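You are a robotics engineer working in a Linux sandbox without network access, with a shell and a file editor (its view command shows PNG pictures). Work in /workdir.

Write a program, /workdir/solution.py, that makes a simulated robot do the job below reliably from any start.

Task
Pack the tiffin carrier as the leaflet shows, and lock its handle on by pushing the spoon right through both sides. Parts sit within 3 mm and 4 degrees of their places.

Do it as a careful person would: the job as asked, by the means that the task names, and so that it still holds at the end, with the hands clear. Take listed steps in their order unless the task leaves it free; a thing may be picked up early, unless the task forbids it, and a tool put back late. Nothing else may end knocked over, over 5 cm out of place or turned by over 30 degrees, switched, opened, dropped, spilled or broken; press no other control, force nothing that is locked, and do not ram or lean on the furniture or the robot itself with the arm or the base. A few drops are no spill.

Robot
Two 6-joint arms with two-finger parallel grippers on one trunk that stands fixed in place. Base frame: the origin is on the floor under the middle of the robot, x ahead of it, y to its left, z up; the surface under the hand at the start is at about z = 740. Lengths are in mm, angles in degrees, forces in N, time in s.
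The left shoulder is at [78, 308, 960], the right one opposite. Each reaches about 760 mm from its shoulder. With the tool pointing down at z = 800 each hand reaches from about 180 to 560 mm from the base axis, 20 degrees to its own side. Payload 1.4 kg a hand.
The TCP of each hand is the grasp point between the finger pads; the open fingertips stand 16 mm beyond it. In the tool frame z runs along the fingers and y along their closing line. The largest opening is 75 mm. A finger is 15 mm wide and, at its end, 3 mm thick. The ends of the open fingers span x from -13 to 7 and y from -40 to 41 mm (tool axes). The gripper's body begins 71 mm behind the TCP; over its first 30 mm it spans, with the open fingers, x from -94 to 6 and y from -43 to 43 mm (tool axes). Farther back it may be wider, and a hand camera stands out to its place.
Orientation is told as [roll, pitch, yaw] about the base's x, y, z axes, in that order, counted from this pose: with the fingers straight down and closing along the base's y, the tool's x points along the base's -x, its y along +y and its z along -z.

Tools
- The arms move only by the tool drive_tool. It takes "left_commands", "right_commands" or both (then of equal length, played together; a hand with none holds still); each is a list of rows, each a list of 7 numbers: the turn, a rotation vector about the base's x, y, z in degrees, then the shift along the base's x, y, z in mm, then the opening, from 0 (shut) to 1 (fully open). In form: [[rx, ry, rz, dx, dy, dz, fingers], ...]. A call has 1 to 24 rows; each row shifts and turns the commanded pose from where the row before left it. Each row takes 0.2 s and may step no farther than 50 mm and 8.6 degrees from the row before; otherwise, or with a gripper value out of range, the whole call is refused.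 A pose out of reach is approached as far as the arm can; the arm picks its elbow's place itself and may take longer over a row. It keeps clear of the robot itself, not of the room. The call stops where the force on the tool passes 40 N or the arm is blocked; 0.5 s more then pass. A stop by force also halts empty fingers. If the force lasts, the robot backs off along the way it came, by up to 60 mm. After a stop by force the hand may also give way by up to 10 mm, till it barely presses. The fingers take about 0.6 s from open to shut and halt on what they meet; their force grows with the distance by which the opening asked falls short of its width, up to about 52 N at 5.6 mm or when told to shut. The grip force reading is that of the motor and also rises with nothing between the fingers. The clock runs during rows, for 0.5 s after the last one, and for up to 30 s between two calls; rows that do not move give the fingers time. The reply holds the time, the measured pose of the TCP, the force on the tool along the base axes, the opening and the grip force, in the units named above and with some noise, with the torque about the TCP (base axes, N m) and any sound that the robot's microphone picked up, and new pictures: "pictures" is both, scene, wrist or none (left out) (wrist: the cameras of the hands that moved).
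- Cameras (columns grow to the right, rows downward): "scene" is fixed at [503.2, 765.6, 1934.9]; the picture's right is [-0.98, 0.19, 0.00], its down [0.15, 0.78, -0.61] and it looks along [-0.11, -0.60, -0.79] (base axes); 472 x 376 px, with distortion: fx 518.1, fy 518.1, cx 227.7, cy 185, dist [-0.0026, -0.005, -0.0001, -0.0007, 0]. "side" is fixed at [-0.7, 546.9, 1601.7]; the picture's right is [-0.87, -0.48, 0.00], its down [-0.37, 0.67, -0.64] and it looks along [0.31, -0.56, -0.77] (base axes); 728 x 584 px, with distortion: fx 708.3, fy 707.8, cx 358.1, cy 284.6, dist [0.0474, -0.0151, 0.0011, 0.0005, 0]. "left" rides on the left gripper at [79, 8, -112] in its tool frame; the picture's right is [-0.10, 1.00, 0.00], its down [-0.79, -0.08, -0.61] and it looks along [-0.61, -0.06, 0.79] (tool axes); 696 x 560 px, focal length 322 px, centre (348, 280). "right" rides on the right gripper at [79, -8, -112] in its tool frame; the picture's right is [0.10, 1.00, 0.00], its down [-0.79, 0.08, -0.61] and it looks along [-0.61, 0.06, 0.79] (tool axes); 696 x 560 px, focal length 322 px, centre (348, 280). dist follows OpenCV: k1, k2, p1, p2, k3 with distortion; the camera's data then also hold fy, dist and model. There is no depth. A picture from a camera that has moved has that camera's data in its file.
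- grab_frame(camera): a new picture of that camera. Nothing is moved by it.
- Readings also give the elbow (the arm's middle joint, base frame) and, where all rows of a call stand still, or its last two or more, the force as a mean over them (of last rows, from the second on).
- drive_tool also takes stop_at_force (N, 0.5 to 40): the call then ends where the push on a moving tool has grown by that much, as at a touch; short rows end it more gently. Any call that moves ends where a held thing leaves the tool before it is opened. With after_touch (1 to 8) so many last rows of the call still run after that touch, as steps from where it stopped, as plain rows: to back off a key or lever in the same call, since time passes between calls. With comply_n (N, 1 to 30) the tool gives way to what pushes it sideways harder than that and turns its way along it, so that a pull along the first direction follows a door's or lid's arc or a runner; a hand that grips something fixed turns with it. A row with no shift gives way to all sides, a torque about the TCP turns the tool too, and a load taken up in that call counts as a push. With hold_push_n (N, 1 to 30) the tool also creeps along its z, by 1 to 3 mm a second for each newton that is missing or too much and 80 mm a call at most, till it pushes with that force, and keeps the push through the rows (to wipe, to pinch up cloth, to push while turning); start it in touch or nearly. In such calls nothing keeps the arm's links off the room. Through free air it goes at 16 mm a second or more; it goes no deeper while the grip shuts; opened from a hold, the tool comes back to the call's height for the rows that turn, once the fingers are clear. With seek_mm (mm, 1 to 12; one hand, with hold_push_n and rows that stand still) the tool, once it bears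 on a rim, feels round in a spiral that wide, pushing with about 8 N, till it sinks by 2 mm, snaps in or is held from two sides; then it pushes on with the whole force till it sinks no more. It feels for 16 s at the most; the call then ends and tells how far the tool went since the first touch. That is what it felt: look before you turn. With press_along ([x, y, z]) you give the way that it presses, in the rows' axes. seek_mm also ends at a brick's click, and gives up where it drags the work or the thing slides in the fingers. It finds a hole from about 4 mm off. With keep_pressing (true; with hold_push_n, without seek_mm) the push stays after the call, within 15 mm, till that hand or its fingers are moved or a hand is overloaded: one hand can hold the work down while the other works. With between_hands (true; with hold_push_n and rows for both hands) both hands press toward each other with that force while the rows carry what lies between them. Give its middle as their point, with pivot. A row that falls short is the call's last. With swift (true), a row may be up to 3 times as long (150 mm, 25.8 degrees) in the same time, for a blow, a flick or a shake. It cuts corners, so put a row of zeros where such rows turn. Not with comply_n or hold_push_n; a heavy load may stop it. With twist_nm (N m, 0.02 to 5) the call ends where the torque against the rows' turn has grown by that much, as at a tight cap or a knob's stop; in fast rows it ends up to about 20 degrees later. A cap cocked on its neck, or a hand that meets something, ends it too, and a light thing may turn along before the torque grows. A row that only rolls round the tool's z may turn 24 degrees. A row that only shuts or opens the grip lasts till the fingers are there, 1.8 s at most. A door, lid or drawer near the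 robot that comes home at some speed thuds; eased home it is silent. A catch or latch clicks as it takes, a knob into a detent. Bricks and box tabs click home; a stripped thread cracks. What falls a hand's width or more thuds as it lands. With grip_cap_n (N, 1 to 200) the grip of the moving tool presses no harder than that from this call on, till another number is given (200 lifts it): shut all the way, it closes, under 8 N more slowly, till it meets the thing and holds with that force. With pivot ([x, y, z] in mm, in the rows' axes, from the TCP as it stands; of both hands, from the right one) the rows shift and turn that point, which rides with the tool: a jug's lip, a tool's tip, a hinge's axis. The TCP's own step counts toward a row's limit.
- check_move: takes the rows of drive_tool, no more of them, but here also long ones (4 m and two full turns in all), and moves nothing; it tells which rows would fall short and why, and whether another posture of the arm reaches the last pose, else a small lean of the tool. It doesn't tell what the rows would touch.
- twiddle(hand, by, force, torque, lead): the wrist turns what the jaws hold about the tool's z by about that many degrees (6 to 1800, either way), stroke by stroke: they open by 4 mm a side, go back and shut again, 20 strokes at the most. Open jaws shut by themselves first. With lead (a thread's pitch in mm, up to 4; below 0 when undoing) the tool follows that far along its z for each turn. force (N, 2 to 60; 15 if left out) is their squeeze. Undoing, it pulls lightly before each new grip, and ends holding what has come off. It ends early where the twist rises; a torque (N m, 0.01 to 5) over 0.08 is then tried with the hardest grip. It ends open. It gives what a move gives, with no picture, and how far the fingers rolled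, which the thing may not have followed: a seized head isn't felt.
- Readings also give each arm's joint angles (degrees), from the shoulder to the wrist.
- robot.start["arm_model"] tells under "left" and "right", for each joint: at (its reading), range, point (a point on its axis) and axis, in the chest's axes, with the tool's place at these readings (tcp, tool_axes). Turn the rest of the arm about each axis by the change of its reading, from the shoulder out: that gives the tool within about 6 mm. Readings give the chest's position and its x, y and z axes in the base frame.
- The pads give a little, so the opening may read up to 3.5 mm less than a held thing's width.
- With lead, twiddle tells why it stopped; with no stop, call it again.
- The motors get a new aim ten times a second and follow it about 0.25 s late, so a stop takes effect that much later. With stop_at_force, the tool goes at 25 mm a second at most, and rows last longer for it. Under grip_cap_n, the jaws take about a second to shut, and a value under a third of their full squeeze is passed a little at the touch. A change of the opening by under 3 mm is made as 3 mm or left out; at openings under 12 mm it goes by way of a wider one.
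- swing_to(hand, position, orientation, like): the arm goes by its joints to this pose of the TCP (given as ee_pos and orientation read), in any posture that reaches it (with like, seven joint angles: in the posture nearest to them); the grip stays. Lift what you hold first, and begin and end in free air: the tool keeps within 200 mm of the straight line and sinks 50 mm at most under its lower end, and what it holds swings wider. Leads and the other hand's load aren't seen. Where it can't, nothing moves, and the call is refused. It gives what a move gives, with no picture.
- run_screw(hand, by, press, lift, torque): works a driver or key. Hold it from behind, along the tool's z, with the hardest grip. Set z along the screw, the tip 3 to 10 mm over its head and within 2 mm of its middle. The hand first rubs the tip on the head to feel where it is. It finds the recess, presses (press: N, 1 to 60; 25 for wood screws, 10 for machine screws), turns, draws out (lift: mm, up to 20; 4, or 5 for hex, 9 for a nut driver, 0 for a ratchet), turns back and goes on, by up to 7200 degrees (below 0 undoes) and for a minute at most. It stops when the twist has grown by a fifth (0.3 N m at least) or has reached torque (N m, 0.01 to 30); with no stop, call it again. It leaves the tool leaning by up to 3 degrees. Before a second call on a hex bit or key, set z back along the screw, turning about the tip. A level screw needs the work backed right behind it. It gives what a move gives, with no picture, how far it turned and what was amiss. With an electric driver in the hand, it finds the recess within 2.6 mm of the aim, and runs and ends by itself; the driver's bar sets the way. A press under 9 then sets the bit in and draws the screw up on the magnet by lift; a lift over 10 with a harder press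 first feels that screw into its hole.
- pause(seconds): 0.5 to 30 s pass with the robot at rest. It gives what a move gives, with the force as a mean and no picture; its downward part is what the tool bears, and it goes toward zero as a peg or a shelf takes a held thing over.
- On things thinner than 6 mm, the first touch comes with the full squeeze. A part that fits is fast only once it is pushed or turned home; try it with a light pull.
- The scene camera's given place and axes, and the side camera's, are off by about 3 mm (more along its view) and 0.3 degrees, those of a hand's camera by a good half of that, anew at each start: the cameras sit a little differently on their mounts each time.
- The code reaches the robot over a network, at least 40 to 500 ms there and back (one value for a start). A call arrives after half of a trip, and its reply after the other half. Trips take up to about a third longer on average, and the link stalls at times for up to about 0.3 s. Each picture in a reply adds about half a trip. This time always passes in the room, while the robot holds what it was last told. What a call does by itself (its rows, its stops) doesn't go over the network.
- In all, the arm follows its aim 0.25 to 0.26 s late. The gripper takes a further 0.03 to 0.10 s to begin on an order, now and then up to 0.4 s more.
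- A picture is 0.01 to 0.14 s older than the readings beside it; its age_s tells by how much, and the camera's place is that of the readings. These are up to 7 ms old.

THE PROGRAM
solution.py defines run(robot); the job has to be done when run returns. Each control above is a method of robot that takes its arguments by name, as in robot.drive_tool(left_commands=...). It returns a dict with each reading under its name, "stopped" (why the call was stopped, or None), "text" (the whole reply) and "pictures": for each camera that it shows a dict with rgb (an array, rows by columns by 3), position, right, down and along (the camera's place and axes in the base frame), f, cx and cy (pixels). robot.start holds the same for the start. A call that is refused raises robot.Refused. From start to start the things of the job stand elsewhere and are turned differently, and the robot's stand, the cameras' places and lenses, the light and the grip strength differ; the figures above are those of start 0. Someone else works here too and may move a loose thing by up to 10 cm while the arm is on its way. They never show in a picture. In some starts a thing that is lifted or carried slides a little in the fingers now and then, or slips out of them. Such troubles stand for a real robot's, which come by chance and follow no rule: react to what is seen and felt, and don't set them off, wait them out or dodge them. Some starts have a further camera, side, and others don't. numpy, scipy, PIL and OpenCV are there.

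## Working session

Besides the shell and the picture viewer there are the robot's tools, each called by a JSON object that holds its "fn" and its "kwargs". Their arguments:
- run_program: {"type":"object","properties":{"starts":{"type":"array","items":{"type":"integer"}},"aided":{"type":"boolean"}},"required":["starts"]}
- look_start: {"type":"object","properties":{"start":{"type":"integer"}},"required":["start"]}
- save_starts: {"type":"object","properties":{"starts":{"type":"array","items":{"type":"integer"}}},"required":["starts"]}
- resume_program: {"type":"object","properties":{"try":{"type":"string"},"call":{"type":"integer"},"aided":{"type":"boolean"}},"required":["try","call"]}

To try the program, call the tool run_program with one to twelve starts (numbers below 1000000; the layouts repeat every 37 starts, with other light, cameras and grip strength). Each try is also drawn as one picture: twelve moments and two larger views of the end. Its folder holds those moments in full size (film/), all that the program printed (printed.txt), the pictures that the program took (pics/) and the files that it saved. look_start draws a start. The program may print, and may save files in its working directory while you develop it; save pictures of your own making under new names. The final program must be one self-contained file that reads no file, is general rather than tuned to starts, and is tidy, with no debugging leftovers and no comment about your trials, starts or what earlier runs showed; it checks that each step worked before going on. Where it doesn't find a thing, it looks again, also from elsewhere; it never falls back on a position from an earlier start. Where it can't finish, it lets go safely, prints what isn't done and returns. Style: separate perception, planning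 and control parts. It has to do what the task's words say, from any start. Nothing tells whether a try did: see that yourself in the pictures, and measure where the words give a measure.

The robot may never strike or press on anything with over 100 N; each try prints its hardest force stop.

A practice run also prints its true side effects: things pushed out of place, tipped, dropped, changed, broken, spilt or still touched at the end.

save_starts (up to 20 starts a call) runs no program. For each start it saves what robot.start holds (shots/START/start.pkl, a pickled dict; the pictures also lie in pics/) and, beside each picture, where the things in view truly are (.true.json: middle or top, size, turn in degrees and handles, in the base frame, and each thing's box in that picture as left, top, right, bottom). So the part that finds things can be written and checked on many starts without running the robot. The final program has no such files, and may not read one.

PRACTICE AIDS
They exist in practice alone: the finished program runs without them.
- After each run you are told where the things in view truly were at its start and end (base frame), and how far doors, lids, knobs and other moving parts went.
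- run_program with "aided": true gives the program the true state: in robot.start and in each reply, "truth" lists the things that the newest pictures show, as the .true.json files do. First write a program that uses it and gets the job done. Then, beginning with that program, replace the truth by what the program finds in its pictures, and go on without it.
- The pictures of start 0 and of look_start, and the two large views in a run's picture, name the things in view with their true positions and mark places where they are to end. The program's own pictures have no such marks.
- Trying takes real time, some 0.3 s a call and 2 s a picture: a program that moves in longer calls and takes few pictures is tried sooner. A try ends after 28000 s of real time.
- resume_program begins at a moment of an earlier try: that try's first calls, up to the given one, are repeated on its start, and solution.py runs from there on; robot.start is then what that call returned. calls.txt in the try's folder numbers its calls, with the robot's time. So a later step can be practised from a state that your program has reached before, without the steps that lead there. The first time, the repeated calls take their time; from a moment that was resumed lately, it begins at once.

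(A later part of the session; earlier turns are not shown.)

```bash
cd /workdir && sed -i '545,555{s/trials/outcomes/g;s/trial/outcome/g}' src/40_vision.py && cat src/10_geometry.py src/20_shapes.py
```

```text
"""Packs the tiffin carrier and locks its handle on with the spoon.

Perception fits outline models of the parts to the hand cameras' pictures; one
Kalman filter holds the places of the parts and the errors of both arms.
Planning searches for grasps and paths that are in reach and clear of the room.
Control drives the soft arms along them and checks each step by sight.

Lengths are in mm and angles in degrees. Poses are 4 x 4 matrices. A twist is
a small turn and shift [rx, ry, rz, dx, dy, dz], with the turn in radians.
"""
import collections
import contextlib
import functools
import itertools
import math

import cv2
import numpy as np
from scipy.linalg import block_diag
from scipy.ndimage import gaussian_filter
from scipy.spatial import ConvexHull, cKDTree
from scipy.spatial.transform import Rotation

# =============================================================================
# Geometry
# =============================================================================

DEG = np.pi / 180
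UP = np.array([0.0, 0.0, 1.0])
FINGERS_DOWN = np.diag([-1.0, 1.0, -1.0, 1.0])


def pose(shift=(0, 0, 0), turn=(0, 0, 0)):
    """The pose with this origin and this rotation vector."""
    result = np.eye(4)
    result[:3, :3] = cv2.Rodrigues(np.asarray(turn, float) * DEG)[0]
    result[:3, 3] = shift
    return result


def yawed(angle):
    return pose(turn=(0, 0, angle))


def shifted(place, shift):
    """The pose moved along the base axes."""
    result = place.copy()
    result[..., :3, 3] += shift
    return result


def inverse(place):
    result = np.eye(4)
    result[:3, :3] = place[:3, :3].T
    result[:3, 3] = -place[:3, 3] @ place[:3, :3]
    return result


def apply(place, points):
    return np.asarray(points, float) @ place[:3, :3].T + place[:3, 3]


def turn_of(matrix):
    return Rotation.from_matrix(matrix[:3, :3]).as_rotvec() / DEG


def yaw_of(place):
    return np.arctan2(place[1, 0], place[0, 0]) / DEG


def tilt_of(place):
    return np.arccos(np.clip(place[2, 2], -1, 1)) / DEG


def apart(place, other):
    return math.dist(place[:3, 3], other[:3, 3])


def apart_sideways(place, other):
    return math.dist(place[:2, 3], other[:2, 3])


def unit(vectors):
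    return vectors / (np.linalg.norm(vectors, axis=-1, keepdims=True) + 1e-12)


def twisted(twist):
    return pose(twist[3:], twist[:3] / DEG)


def adjoint(place):
    """Takes a twist in the pose's own axes to the same twist in its parent's."""
    result = np.zeros((6, 6))
    result[:3, :3] = result[3:, 3:] = place[:3, :3]
    x, y, z = place[:3, 3]
    result[3:, :3] = np.array([[0, -z, y], [z, 0, -x], [-y, x, 0]]) @ place[:3, :3]
    return result


def spread(tilt, yaw, level, height):
    """Standard deviations of a twist."""
    return np.array([tilt * DEG, tilt * DEG, yaw * DEG, level, level, height])


def between(start, end, step, turn_step=5.0):
    """Evenly spaced poses on the straight way from start to end, without start."""
    shift = end[:3, 3] - start[:3, 3]
    turn = turn_of(end[:3, :3] @ start[:3, :3].T)
    count = int(max(np.linalg.norm(shift) / step, np.linalg.norm(turn) / turn_step)) + 1
    shares = np.arange(1, count + 1)[:, None] / count
    result = np.tile(np.eye(4), (count, 1, 1))
    result[:, :3, :3] = Rotation.from_rotvec(shares * turn * DEG).as_matrix() @ start[:3, :3]
    result[:, :3, 3] = start[:3, 3] + shares * shift
    return result


class Hull:
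    """A convex solid."""

    def __init__(self, corners):
        self.corners = np.array(corners, float)
        self.planes = np.unique(ConvexHull(self.corners).equations.round(5), axis=0)

    def distance(self, points):
        return (points @ self.planes[:, :3].T + self.planes[:, 3]).max(axis=-1)

    def hides(self, eye, points, margin):
        """Whether the solid, grown by margin, lies between the eye and each point."""
        at_eye = self.planes[:, :3] @ eye + self.planes[:, 3] - margin
        rate = (points - eye) @ self.planes[:, :3].T + 1e-9
        share = -at_eye / rate
        enters = np.where(rate < 0, share, 0).max(axis=1)
        leaves = np.where(rate > 0, share, 1).min(axis=1)
        return np.maximum(enters, 0) < np.minimum(leaves, 1)


class Box(Hull):
    def __init__(self, xs, ys, zs):
        super().__init__(list(itertools.product(xs, ys, zs)))
        self.middle = self.corners.mean(axis=0)
        self.half = np.ptp(self.corners, axis=0) / 2

    def distance(self, points):
        out = np.abs(points - self.middle) - self.half
        return np.linalg.norm(np.maximum(out, 0), axis=-1) + np.minimum(out.max(axis=-1), 0)


class Tube:
    """A round wall about the z axis, or a full cylinder where inner is 0."""

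    def __init__(self, inner, outer, bottom, top):
        self.inner, self.outer = inner or -outer, outer
        self.bottom, self.top = bottom, top
        self.corners = np.array(list(itertools.product(*[(-outer, outer)] * 2, (bottom, top))))

    def distance(self, points):
        radius, z = np.hypot(points[..., 0], points[..., 1]), points[..., 2]
        across = np.maximum(self.inner - radius, radius - self.outer)
        along = np.maximum(self.bottom - z, z - self.top)
        return (np.hypot(np.maximum(across, 0), np.maximum(along, 0))
                + np.minimum(np.maximum(across, along), 0))

    def hides(self, eye, points, margin):
        ray = points - eye + 1e-9
        levels = np.array([[self.bottom - margin], [self.top + margin]])
        first, last = np.sort(np.clip((levels - eye[2]) / ray[:, 2], 0, 1), axis=0)
        nearest = np.clip(-(ray[:, :2] @ eye[:2]) / (ray[:, :2] ** 2).sum(axis=1), first, last)
        radii = [np.linalg.norm(eye[:2] + s[:, None] * ray[:, :2], axis=1)
                 for s in (first, last, nearest)]
        return ((first < last) & (radii[2] < self.outer + margin)
                & (np.maximum(radii[0], radii[1]) > self.inner - margin))


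class Balls:
    def __init__(self, middles, radius):
        self.tree, self.radius = cKDTree(middles), radius
        self.corners = np.vstack([middles - radius, middles + radius])

    def distance(self, points):
        return self.tree.query(points)[0] - self.radius


class Chain:
    """The kinematics of one arm: a swivel, three parallel joints, and a wrist of two."""

    JOINTS = [0, 1, 3, 4, 5, 6]
    LINK_MASSES = np.array([1.4, 1.0, 0.45, 0.4, 0.7])
    BALL_RADIUS = 42.0

    def __init__(self, model, chest):
        self.points = np.array(model["point"])[self.JOINTS] + chest
        self.axes = unit(np.array(model["axis"])[self.JOINTS])
        self.limits = np.array(model["range"])[self.JOINTS]
        self.zero = np.array(model["at"])[self.JOINTS]
        self.tool = pose(np.array(model["tcp"]) + chest, turn_of(np.array(model["tool_axes"]).T))
        # Restate the model in the square posture: upper arm up, forearm ahead, tool down.
        square = np.array([0.0, 0.0, 90.0, 90.0, 90.0, 0.0])
        self.tool, self.points, self.axes = self.forward(square)
        self.zero = square
        self.wrist = np.r_[self.points[5, :2], self.points[4, 2]]
        self.senses = np.sign(self.axes.sum(axis=1))
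        # In the arm's plane, a link is the complex number: height + i * reach.
        self.links = np.diff(np.vstack([self.points[:4], self.wrist]), axis=0) @ [1j, 0, 1]

    def forward(self, joints):
        """The tool's pose, and a point on each joint's axis with its direction."""
        moved, points, axes = np.eye(4), [], []
        for point, axis, angle in zip(self.points, self.axes, joints - self.zero):
            points.append(apply(moved, point))
            axes.append(moved[:3, :3] @ axis)
            turn = pose(turn=axis * angle)
            turn[:3, 3] = point - turn[:3, :3] @ point
            moved = moved @ turn
        return moved @ self.tool, np.array(points), np.array(axes)

    def weight_torques(self, joints, load=0.0, load_at=(0, 0, 0)):
        """The torques (N m) that the arm's weight and a load (kg) put on the joints."""
        tool, points, axes = self.forward(joints)
        middles = np.array([points[1:3].mean(axis=0), points[2:4].mean(axis=0), points[4],
                            points[5], points[5] + 40 * tool[:3, 2], apply(tool, load_at)])
        weights = -9.81e-3 * np.r_[self.LINK_MASSES, load][:, None] * UP
        return np.array([axes[j] @ np.cross(middles - points[j], weights)[max(j - 1, 0):].sum(0)
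                         for j in range(6)])

    def solve(self, tools, errors=0.0):
        """Joint angles for a stack of tool poses, and how far each posture is from a limit."""
        turns = tools[:, :3, :3]
        wrist = tools[:, :3, 3] + turns @ apply(inverse(self.tool), self.wrist) - self.points[0]
        swivel = np.arctan2(wrist[:, 1], wrist[:, 0])
        ahead = np.c_[np.cos(swivel), np.sin(swivel), 0 * swivel]
        aside = np.cross(UP, ahead)
        fingers = turns[:, :, 2]
        lean = np.arcsin(np.clip((fingers * aside).sum(axis=1), -1, 1))
        pitch = np.arctan2((fingers * ahead).sum(axis=1), -fingers[:, 2])
        roll = np.arctan2((turns[:, :, 0] * aside).sum(axis=1),
                          (turns[:, :, 1] * aside).sum(axis=1))
        shoulder, upper, fore, hand = self.links
        span = (wrist[:, 2] + 1j * np.hypot(wrist[:, 0], wrist[:, 1])
                - shoulder - hand * np.exp(-1j * pitch))
        cosine = (abs(span) ** 2 - abs(upper) ** 2 - abs(fore) ** 2) / (2 * abs(upper * fore))
        bend = np.arccos(np.clip(cosine, -1, 1))
        second = np.angle(span / (abs(upper) + abs(fore) * np.exp(1j * bend)) / upper)
        third = bend - np.angle(fore / upper)
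        angles = np.c_[swivel, second, third, -pitch - second - third, lean, -roll] / DEG
        joints = self.zero + angles * self.senses
        least, greatest = self.limits.T + errors
        room = np.minimum(joints - least, greatest - joints).min(axis=1)
        return joints, np.minimum(room, (abs(upper) + abs(fore) - abs(span) - 2) / 3)

    def balls(self, joints):
        """For a stack of joint angles, the middles of balls that cover forearm and wrist."""
        angles = (joints - self.zero) * self.senses * DEG
        turns = np.exp(1j * np.cumsum(angles[:, 1:4], axis=1))
        elbow, bend, wrist = (self.links[0] + np.cumsum(self.links[1:] * turns, axis=1)).T
        flat = np.array([*np.linspace(elbow, bend, 6), wrist, wrist + 68j * turns[:, 2]]).T
        return self.points[0] + np.stack([flat.imag * np.cos(angles[:, :1]),
                                          flat.imag * np.sin(angles[:, :1]), flat.real], axis=-1)


# =============================================================================
# The shapes of the parts and of the gripper
# =============================================================================

TABLE_TOP = 740.0


def ring(radius, z, ridge=0.0, count=48):
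    """Outline samples: rows of a point, its tangent, and the width of a bright ridge or 0."""
    angles = np.linspace(0, 2 * np.pi, count, endpoint=False)
    cos, sin, ones = np.cos(angles), np.sin(angles), np.ones(count)
    return np.c_[radius * cos, radius * sin, z * ones, -sin, cos, 0 * ones, ridge * ones]


def lines(corners, spacing=5.0, closed=False):
    """Outline samples along the straight lines through these corners."""
    corners = np.array(list(corners) + list(corners[:1]) * closed, float)
    samples = []
    for start, end in zip(corners[:-1], corners[1:]):
        count = max(2, round(np.linalg.norm(end - start) / spacing))
        samples += [np.r_[start + (end - start) * (k + 0.5) / count, unit(end - start), 0]
                    for k in range(count)]
    return np.array(samples)


def moved(samples, place):
    return np.c_[apply(place, samples[:, :3]), samples[:, 3:6] @ place[:3, :3].T, samples[:, 6]]


def mirrored(samples, axis):
    signs = np.ones(7)
    signs[[axis, axis + 3]] = -1
    return np.vstack([samples, samples * signs])


def both_ends(xs, ys, zs):
    return [Box(xs, ys, zs), Box(-np.array(xs), ys, zs)]


def disc(inner, outer, z):
    return np.vstack([ring(radius, z, count=count)
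                      for radius, count in zip(np.linspace(inner, outer, 3), (5, 9, 16))])


class Shape:
    """A kind of thing in its own axes: z up from the middle of its foot, x along its length.

    Its patches are pairs of a colour and the points where that colour shows. Its symmetry
    is the least turn that leaves it the same, or 0 if it is round.
    """

    def __init__(self, outline, solids, patches, radius, symmetry=0, height=0.0):
        self.outline, self.solids = np.vstack(outline), solids
        self.patches = [(colour, points[:, :3]) for colour, points in patches]
        self.radius, self.symmetry = radius, symmetry
        self.lie = Lie(pose(UP * height), self.patches, symmetry)
        self.points = np.vstack([self.outline[::3, :3], self.outline[::3, :3] * (1, 1, 0)])


# A way to rest on the table: the pose, the patches that then show, and the range of turns.
Lie = collections.namedtuple("Lie", "place patches turns")

TIN_WALL, TIN_PITCH, TIN_FLOOR = 51.6, 39.0, 7.0
FRAME_FLOOR, HANDLE_SEAT, SPOON_SEAT, FRAME_HEIGHT = 8.0, 179.5, 187.0, 212.0
REST_HEIGHT = 16.0


def tin(food=None):
    rim, wall = ring(TIN_WALL, 43.1, 2.4, 72), Tube(51, 52.4, 4, 43)
    if not food:
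        return Shape([rim, ring(52.7, 43), ring(50.5, 42.9), ring(51, 5.2)],
                     [wall, Tube(0, 50, 0, 4.5)],
                     [("steel", disc(6, 45, 44.5)), ("no steel", ring(61, 44.5, count=24))], 53)
    return Shape([rim, ring(52.2, 16.4, count=32), ring(52.2, 29, count=32)],
                 [wall, Tube(0, 50, 0, 24)],
                 [(food, disc(6, 45, 44.5)), ("no " + food, ring(61, 44.5, count=24))], 53)


def cup(food):
    return Shape([ring(20.15, 25.3, 2, 32), ring(21.2, 25.3, count=32), ring(20.6, 0.6, count=32)],
                 [Tube(19.4, 20.8, 0, 25), Tube(0, 20, 0, 20)],
                 [(food, disc(3, 15, 26.5)), ("no " + food, ring(27, 26.5, count=24))], 21)


LID = Shape([ring(52.9, 6.3, count=72), ring(10, 25, count=20), ring(11, 10.4, count=20)],
            [Tube(0, 52.5, 0, 6), Tube(0, 25, 0, 9), Tube(0, 10.4, 0, 25.2)],
            [("black", disc(1, 6, 26)), ("steel", disc(28, 46, 10)),
             ("no steel", ring(62, 7, count=24))], 53)
UPRIGHT = np.vstack([
    mirrored(lines([(58, 12, 12), (58, 12, 170)], 14), 1),
    mirrored(lines([(55, 12, 12), (55, 12, 205)], 14), 1),
    lines([(58, -12, 170), (58, -12, 206), (57.6, -8, 212),
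           (57.6, 8, 212), (58, 12, 206), (58, 12, 170)], 5),
    lines([(55.4, -8, 212), (55.4, 8, 212)]), lines([(58, -10, 206), (58, 10, 206)]),
    lines([(58, -7.5, 191), (58, -7.5, 198), (58, 7.5, 198), (58, 7.5, 191)], 4, True)])
FRAME = Shape(
    [ring(56.8, 12), ring(50.3, 7.5), mirrored(UPRIGHT, 0)],
    [Tube(0, 57, 0, 7), Tube(51, 57, 0, 12)] + both_ends((55, 58), (-12, 12), (0, 211)),
    [("steel", disc(6, 48, 12.5)), ("no steel", ring(66, 12.5, count=24))], 57, 180)
HANDLE_END = np.vstack([
    lines([(62, -16, 0), (62, -16, 35), (62, 16, 35), (62, 16, 0)], 5, True),
    lines([(62, -7.5, 11.5), (62, -7.5, 18.5), (62, 7.5, 18.5), (62, 7.5, 11.5)], 3, True),
    lines([(62, -16, 32.4), (62, 16, 32.4)], 8),
    mirrored(lines([(62, 16, 0), (51.5, 16, 0), (51.5, 16, 32.5)]), 1),
    lines([(45, -6.9, 35), (45, -6.9, 66.3), (45, 6.9, 66.3), (45, 6.9, 35)], 5, True)])
HANDLE = Shape(
    [mirrored(lines([(-62, 16, 35), (62, 16, 35)], 7), 1), mirrored(HANDLE_END, 0),
     mirrored(lines([(-38, 6.6, 68.7), (38, 6.6, 68.7)], 7), 1),
     mirrored(lines([(-38, 6.6, 55), (38, 6.6, 55)], 7), 1)],
    [Box((-62, 62), (-16, 16), (32.5, 35)), Box((-42, 42), (-6.6, 6.6), (55, 68.7))]
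    + both_ends((51.5, 62), (-16, 16), (0, 35)) + both_ends((42, 45), (-6.9, 6.9), (33, 66.3)),
    [("black", lines([(-38, 0, 69), (38, 0, 69)])),
     ("no black", mirrored(lines([(-38, 22, 69), (38, 22, 69)], 10), 1)),
     ("steel", mirrored(lines([(-58, 10, 35.5), (58, 10, 35.5)], 10), 1))], 30, 180)
SPOON = Shape(
    [mirrored(lines([(45, 5.9, 6), (-79, 5.9, 6)], 7), 1),
     mirrored(lines([(45, 5.9, 4), (-79, 5.9, 4)], 7), 1),
     lines([(-79, -5.9, 6), (-91, -2, 5.7), (-91, 2, 5.7), (-79, 5.9, 6)], 2),
     lines([(-91, 0, 4.6), (-91, 0, 5.4)], 0.16),
     lines(ring(1, 8, count=20)[:, :3] * (22.1, 15.6, 1) + (69, 0, 0), closed=True)],
    [Box((-91, 47), (-5.9, 5.9), (4, 6.3)), Box((53, 85), (-11, 11), (0, 7.5))],
    [("steel", lines([(-80, 0, 7), (45, 0, 7)], 10)),
     ("no steel", mirrored(lines([(-80, 13, 7), (30, 13, 7)], 15), 1)),
     ("steel", disc(3, 10, 8)[:, :3] + (69, 0, 0)),
     ("no steel", ring(28, 8, count=12)[:, :3] + (69, 0, 0))], 0, 360, REST_HEIGHT)
REST = Shape(
    [mirrored(lines([(-60, 17.7, 4.3), (60, 17.7, 4.3)], 8), 1),
     mirrored(lines([(45, -18, 20), (45, 18, 20), (55, 18, 20), (55, -18, 20)], 4, True), 0)],
    [Box((-60, 60), (-18, 18), (0, 4))] + both_ends((45, 55), (-18, 18), (0, 20)),
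    [("wood", mirrored(lines([(-54, 14, 5), (54, 14, 5)], 9), 1)),
     ("wood", mirrored(mirrored(lines([(50, 9, 20.5), (50, 17, 20.5)], 2), 0), 1))], 0, 180)
LEAFLET = Shape(
    [lines([(-210, 38, 265), (-210, -96, 4.5), (210, -96, 4.5), (210, 38, 265)], 12)],
    [Hull([(x, y, z) for x in (-210, 210) for y, z in ((-96, 0), (96, 0), (38, 265))])],
    [("steel", lines([(-200, -91, 16), (200, -91, 16)], 20)),
     ("no steel", lines([(-200, -108, 0), (200, -108, 0)], 20)),
     ("steel", mirrored(lines([(200, -91, 16), (200, -70, 58)], 10), 0)),
     ("no steel", mirrored(lines([(222, -96, 0), (222, -86, 20)]), 0))], 0, 360)

SHAPES = {"rice tin": tin("yellow"), "bean tin": tin("red"), "spinach tin": tin("green"),
          "lid": LID, "empty tin": tin(), "frame": FRAME, "pickle cup": cup("red"),
          "curd cup": cup("steel"), "handle": HANDLE, "rest": REST, "spoon": SPOON,
          "leaflet": LEAFLET}
FALLEN_LIES = {
    SPOON: [SPOON.lie._replace(place=pose(UP * height, (0, pitch, 0)))
            for height, pitch in ((-1.5, -1.4), (10, 8), (20, 16), (9, -8))],
    HANDLE: [Lie(pose(UP * 23.4, (103, 0, 0)),
                 [("black", lines([(-38, 7, 56), (38, 7, 56), (38, 7, 68), (-38, 7, 68)], 8)),
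                  ("steel", mirrored(lines([(57, 16, 2), (57, 16, 34), (0, 16, 34)]), 0)),
                  ("table", lines([(-35, 0, 8), (35, 0, 8)], 8))], 360)]}

# A finger's cross-sections in the tool's axes: z, least x, greatest x, thickness.
FINGER_SECTIONS = [(16, -5, 6, 2), (0, -20, 6, 5), (-20, -39, 6, 11), (-32, -50, 6, 17),
                   (-43, -65, 6, 23), (-45, -95, 6, 27), (-66, -95, 6, 27)]
HAND_SOLIDS = [Box((-97, 6), (-43, 43), (-90, -66)), Box((-94, -15), (-29, 29), (-106, -90)),
               Box((-73, -15), (-29, 29), (-175, -106))]
CAMERA_SOLIDS = [Box((-16, 75), (-12, 12), (-126, -114)), Box((72, 100), (-21, 21), (-135, -106))]
TRUNK_SOLIDS = [Box((-130, 173), (-435, 435), (790, 869)), Box((-110, -30), (-38, 38), (860, 1900))]
SHOULDER_SOLIDS = [Tube(0, 46, -60, 0), Tube(0, 64, 0, 90)]


@functools.lru_cache(maxsize=None)
def finger_solids(opening):
    return [Hull([(x, side * (opening / 2 + y), z) for z, least, greatest, thickness in pair
                  for x in (least, greatest) for y in (0, thickness)])
            for side in (-1, 1) for pair in zip(FINGER_SECTIONS[:-1], FINGER_SECTIONS[1:])]


@functools.lru_cache(maxsize=None)
def hand_balls(opening):
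    """Rows of a middle and a radius that cover the gripper, with more to spare farther back."""
    sections, balls = np.array(FINGER_SECTIONS[::-1]).T, []
    for z in (16, 10, 3, -5, -14, -23, -32, -42, -52):
        least, greatest, thickness = (np.interp(z, sections[0], row) for row in sections[1:])
        balls += [(x, side * (opening / 2 + y), z, 0) for side in (-1, 1) for y in (0, thickness)
                  for x in np.linspace(least, greatest, 2 + int((greatest - least) / 18))]
    balls += [(x, side * (opening / 2 + y), -53, 8)
              for side in (-1, 1) for y in (6, 20) for x in (-88, -76, -64)]
    balls += [(x, y, -78, 11) for x in np.linspace(-88, -3, 6) for y in np.linspace(-34, 34, 5)]
    balls += [(-44, 0, z, 28) for z in (-105, -125, -145)] + [(-84, 0, -98, 12)]
    balls += [(x, 0, -120, 10) for x in range(0, 75, 15)] + [(86, y, -120, 17) for y in (-8, 8)]
    balls = np.array(balls, float)
    balls[:, 3] += 1 + 0.03 * np.linalg.norm(balls[:, :3] - (0, 0, 16), axis=1)
    return balls
```

```bash
cd /workdir && cat src/30_estimate.py; sed -n 530,565p src/40_vision.py
```

```text
# =============================================================================
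# Perception: the estimate of where the arms and the things are
# =============================================================================


class Belief:
    """A Kalman filter's state: the arms' errors and small corrections to all poses."""

    def __init__(self):
        self.mean, self.covariance, self.bodies = np.zeros(0), np.zeros((0, 0)), []

    def add(self, mean, deviations):
        start = len(self.mean)
        self.mean = np.r_[self.mean, mean]
        self.covariance = block_diag(self.covariance, np.diag(np.square(deviations)))
        return slice(start, len(self.mean))

    def fade(self, part, kept, deviations):
        """Keeps that share of what is known of some entries, and adds new doubt."""
        self.mean[part] *= kept
        self.covariance[part] *= kept
        self.covariance[:, part] *= kept
        self.covariance[part, part] += np.diag(np.square(deviations))

    def update(self, measure, common_noise=0.0, rounds=3):
        """Takes in a measurement of a pose.

        measure() gives, for the present mean, the misses, their weights, their slopes
        by a twist of the pose, and that twist's slopes by the state. The common noise is
        the covariance of a false twist that all the misses share.
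        """
        before = self.mean
        for _ in range(rounds):
            misses, weights, slopes, jacobian = measure()
            information = slopes.T @ (weights[:, None] * slopes)
            shared = self.covariance @ jacobian.T
            doubt = jacobian @ shared + common_noise
            gain = shared @ np.linalg.inv(np.eye(6) + information @ doubt)
            misses = misses + slopes @ jacobian @ (self.mean - before)
            self.mean = before + gain @ slopes.T @ (weights * misses)
        covariance = self.covariance - gain @ information @ shared.T
        self.covariance = (covariance + covariance.T) / 2
        for body in self.bodies:
            body.local = body.local @ twisted(self.mean[body.part])
            self.mean[body.part] = 0

    def saved(self):
        return self.mean.copy(), self.covariance.copy(), [body.local for body in self.bodies]

    def restore(self, saved):
        self.mean, self.covariance = saved[0].copy(), saved[1].copy()
        for body, local in zip(self.bodies, saved[2]):
            body.local = local


class Body:
    """Something with an estimated pose, on its own or riding on a parent."""

    def __init__(self, belief, local, deviations, parent=None):
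        self.belief, self.local, self.parent = belief, local, parent
        self.part = belief.add(np.zeros(6), deviations)
        belief.bodies.append(self)

    def locate(self):
        """The pose, and the slopes of its twist (base axes) by the state."""
        place, jacobian = self.parent_located()
        place = place @ self.local @ twisted(self.belief.mean[self.part])
        jacobian[:, self.part] = adjoint(place)
        return place, jacobian

    def parent_located(self):
        if self.parent:
            return self.parent.locate()
        return np.eye(4), np.zeros((6, len(self.belief.mean)))

    @property
    def place(self):
        return self.locate()[0]

    def seen_from(self, other):
        """The pose in the other's axes, and the slopes of its own twist by the state."""
        (place, jacobian), (base, base_jacobian) = self.locate(), other.locate()
        return inverse(base) @ place, adjoint(inverse(place)) @ (jacobian - base_jacobian)

    def attach(self, parent):
        """Changes the parent and keeps the pose, with all that is known of it."""
        belief, (place, jacobian) = self.belief, self.locate()
        self.parent = parent
        base, base_jacobian = self.parent_located()
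        self.local = inverse(base) @ place
        change = np.eye(len(belief.mean))
        change[self.part] = adjoint(inverse(place)) @ (jacobian - base_jacobian)
        belief.covariance = change @ belief.covariance @ change.T

    def doubt(self, deviations, about=None):
        """Allows for a motion of this size, in its own axes or in those of a given pose."""
        motion = adjoint(np.eye(4) if about is None else inverse(self.place) @ about) * deviations
        self.belief.covariance[self.part, self.part] += motion @ motion.T

    def turn(self, turn):
        """Turns its own axes, with all that is known of it."""
        self.local = self.local @ turn
        change, covariance = adjoint(inverse(turn)), self.belief.covariance
        covariance[self.part] = change @ covariance[self.part]
        covariance[:, self.part] = covariance[:, self.part] @ change.T

    def restart(self, local, deviations, parent=None):
        self.parent, self.local = parent, local
        self.belief.fade(self.part, 0, deviations)


class Thing(Body):
    """A thing of the job. It is missing while it does not show where it was last found."""

    def __init__(self, belief, name):
        super().__init__(belief, np.eye(4), np.zeros(6))
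        self.name, self.shape, self.found, self.missing = name, SHAPES[name], False, True

    def lose(self):
        self.attach(None)
        self.missing = True

    @property
    def holder(self):
        """The side whose hand holds it or what it stands in, if any."""
        if isinstance(self.parent, Arm):
            return self.parent.side
        return self.parent and self.parent.holder

    @property
    def floats(self):
        """Whether it counts as held though no part of it reaches in between the fingertips."""
        if not isinstance(self.parent, Arm):
            return False
        x, y, z = apply(self.local, self.shape.outline[:, :3]).T
        return not np.any((abs(x) < 25) & (abs(abs(y) - self.parent.opening / 2) < 3.5) & (z < 17))


class Arm:
    """Where a hand truly is: its joints have offsets, bend under load and have play."""

    WANDER = np.array([0.10, 0.10, 0.12, 0.15, 0.12, 0.12])

    def __init__(self, belief, side, start):
        self.belief, self.side = belief, side
        self.chain = Chain(start["arm_model"][side], np.array(start["chest position"]))
        self.offset = belief.add(np.zeros(6), [1.6, 1.2, 1.5, 3.5, 2.5, 4.0])
        self.flex = belief.add([0, 0.05, 0.3, 0.3, 0.1, 0.1], [0, 0.08, 0.15, 0.25, 0.25, 0.3])
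        self.play = belief.add([-0.15, -0.04, -0.06, -0.06, -0.05, -0.06], [0.06] * 6)
        self.wander = belief.add(np.zeros(6), self.WANDER)
        self.shoulder = Body(belief, pose(self.chain.points[0]), spread(0.3, 0.1, 10, 10))
        self.load, self.load_at = 0.0, np.zeros(3)
        self.joints = self.command = self.chain.solve(read_pose(start, side)[None])[0][0]
        self.read(start)
        self.mount = inverse(read_pose(start, side)) @ camera_pose(start["pictures"][side])
        self.camera = Body(belief, self.mount, spread(0.2, 0.2, 1.5, 2.0), self)
        self.table_shade = None

    def read(self, reply):
        self.opening = reply[self.side + "_gripper_width"]
        self.stands_at(read_pose(reply, self.side))

    def stands_at(self, reading):
        """Takes in the tool's pose as the motors tell it."""
        before, self.joints = self.joints, self.chain.solve(reading[None])[0][0]
        self.torques = self.chain.weight_torques(self.joints, self.load, self.load_at)
        self.pull = np.tanh((self.command - self.joints) / 0.15)
        travel = np.linalg.norm(self.joints - before)
        kept = np.exp(-travel / 40 - min(travel, 0.5) / 5)
        self.belief.fade(self.wander, kept, self.WANDER * np.sqrt(1 - kept ** 2))

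    def joint_errors(self, torques, pull=0.0):
        mean = self.belief.mean
        return (mean[self.offset] + mean[self.flex] * torques + mean[self.play] * pull
                + mean[self.wander])

    @property
    def base(self):
        return self.shoulder.place @ pose(-self.chain.points[0])

    def true_joints(self, tools):
        return self.chain.solve(inverse(self.base) @ tools, self.joint_errors(self.torques))

    def readings_at(self, tools):
        """What the joints read when the tool truly is at these poses."""
        return np.array([
            joints - self.joint_errors(self.chain.weight_torques(
                joints - self.joint_errors(self.torques), self.load, self.load_at))
            for joints in self.true_joints(tools)[0]])

    def locate(self):
        base, jacobian = self.shoulder.locate()
        base = base @ pose(-self.chain.points[0])
        tool, points, axes = self.chain.forward(
            self.joints + self.joint_errors(self.torques, self.pull))
        twists = adjoint(base) @ np.c_[axes, np.cross(points, axes)].T * DEG
        jacobian[:, self.offset] = jacobian[:, self.wander] = twists
        jacobian[:, self.flex] = twists * self.torques
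        jacobian[:, self.play] = twists * self.pull
        return base @ tool, jacobian

    @property
    def place(self):
        return self.locate()[0]


def read_pose(reply, side):
    turn = Rotation.from_euler("xyz", reply[side + "_orientation"], degrees=True)
    return pose(reply[side + "_ee_pos"], turn.as_rotvec() / DEG) @ FINGERS_DOWN


def told_pose(place):
    """A tool pose in the form in which the robot tells and takes it."""
    angles = Rotation.from_matrix((place @ FINGERS_DOWN)[:3, :3]).as_euler("xyz", degrees=True)
    return {"position": place[:3, 3].tolist(), "orientation": angles.tolist()}


def camera_pose(data):
    axes = np.array([data["right"], data["down"], data["along"]]).T
    return pose(data["position"], turn_of(axes))

    def take_bearings(self, picture):
        """Tracks all things in a wide view; if few match, the arm's errors are found anew."""
        start = self.saved()
        merits = np.array([merit for merit in self.observe(picture).values() if merit is not None])
        if (merits > 0.45).sum() <= len(merits) / 2:
            self.restore(start)
            self.calibrate(picture)
            self.observe(picture)
        for name in LANDMARKS:
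            if not self.things[name].found:
                self.seek_landmark(picture, self.things[name])
        self.keep(picture)

    def calibrate(self, picture):
        """Finds the bulk of an arm's errors from the plainest things on the table."""
        start, outcomes = self.saved(), [(0, self.saved())]
        (mean, doubts, _), offset = self.belief.saved(), picture.arm.offset
        things = [thing for thing in map(self.things.get, LANDMARKS) if not thing.parent]
        for first in range(len(things)):
            in_turn = things[first:] + things[:first]
            evidence = sum(self.seek_landmark(picture, thing) for thing in in_turn)
            change = (self.belief.mean - mean)[offset]
            surprise = change @ np.linalg.solve(doubts[offset, offset], change)
            outcomes.append((evidence - 0.03 * surprise, self.saved()))
            self.restore(start)
        self.restore(max(outcomes, key=lambda outcome: outcome[0])[1])
        self.belief.covariance += 0.03 * doubts
        for thing in things:
            thing.doubt(spread(0, 0, 1.5, 0))

    def measure_table(self, pictures):
        """Finds the table by its front part; walls stand at its far and right edges."""
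        front = np.pad(np.ones((80, TABLE_SIZE[1] // GRID_STEP), np.float32), ((8, 0), (8, 8)))
        scores = cv2.matchTemplate(colour_map(pictures, "table", 0), front, cv2.TM_CCOEFF)
        i, j = np.unravel_index(scores.argmax(), scores.shape)
        self.table = TABLE_GRID[i + 8, j + 8, :2] + np.outer((0, 1), TABLE_SIZE)
```

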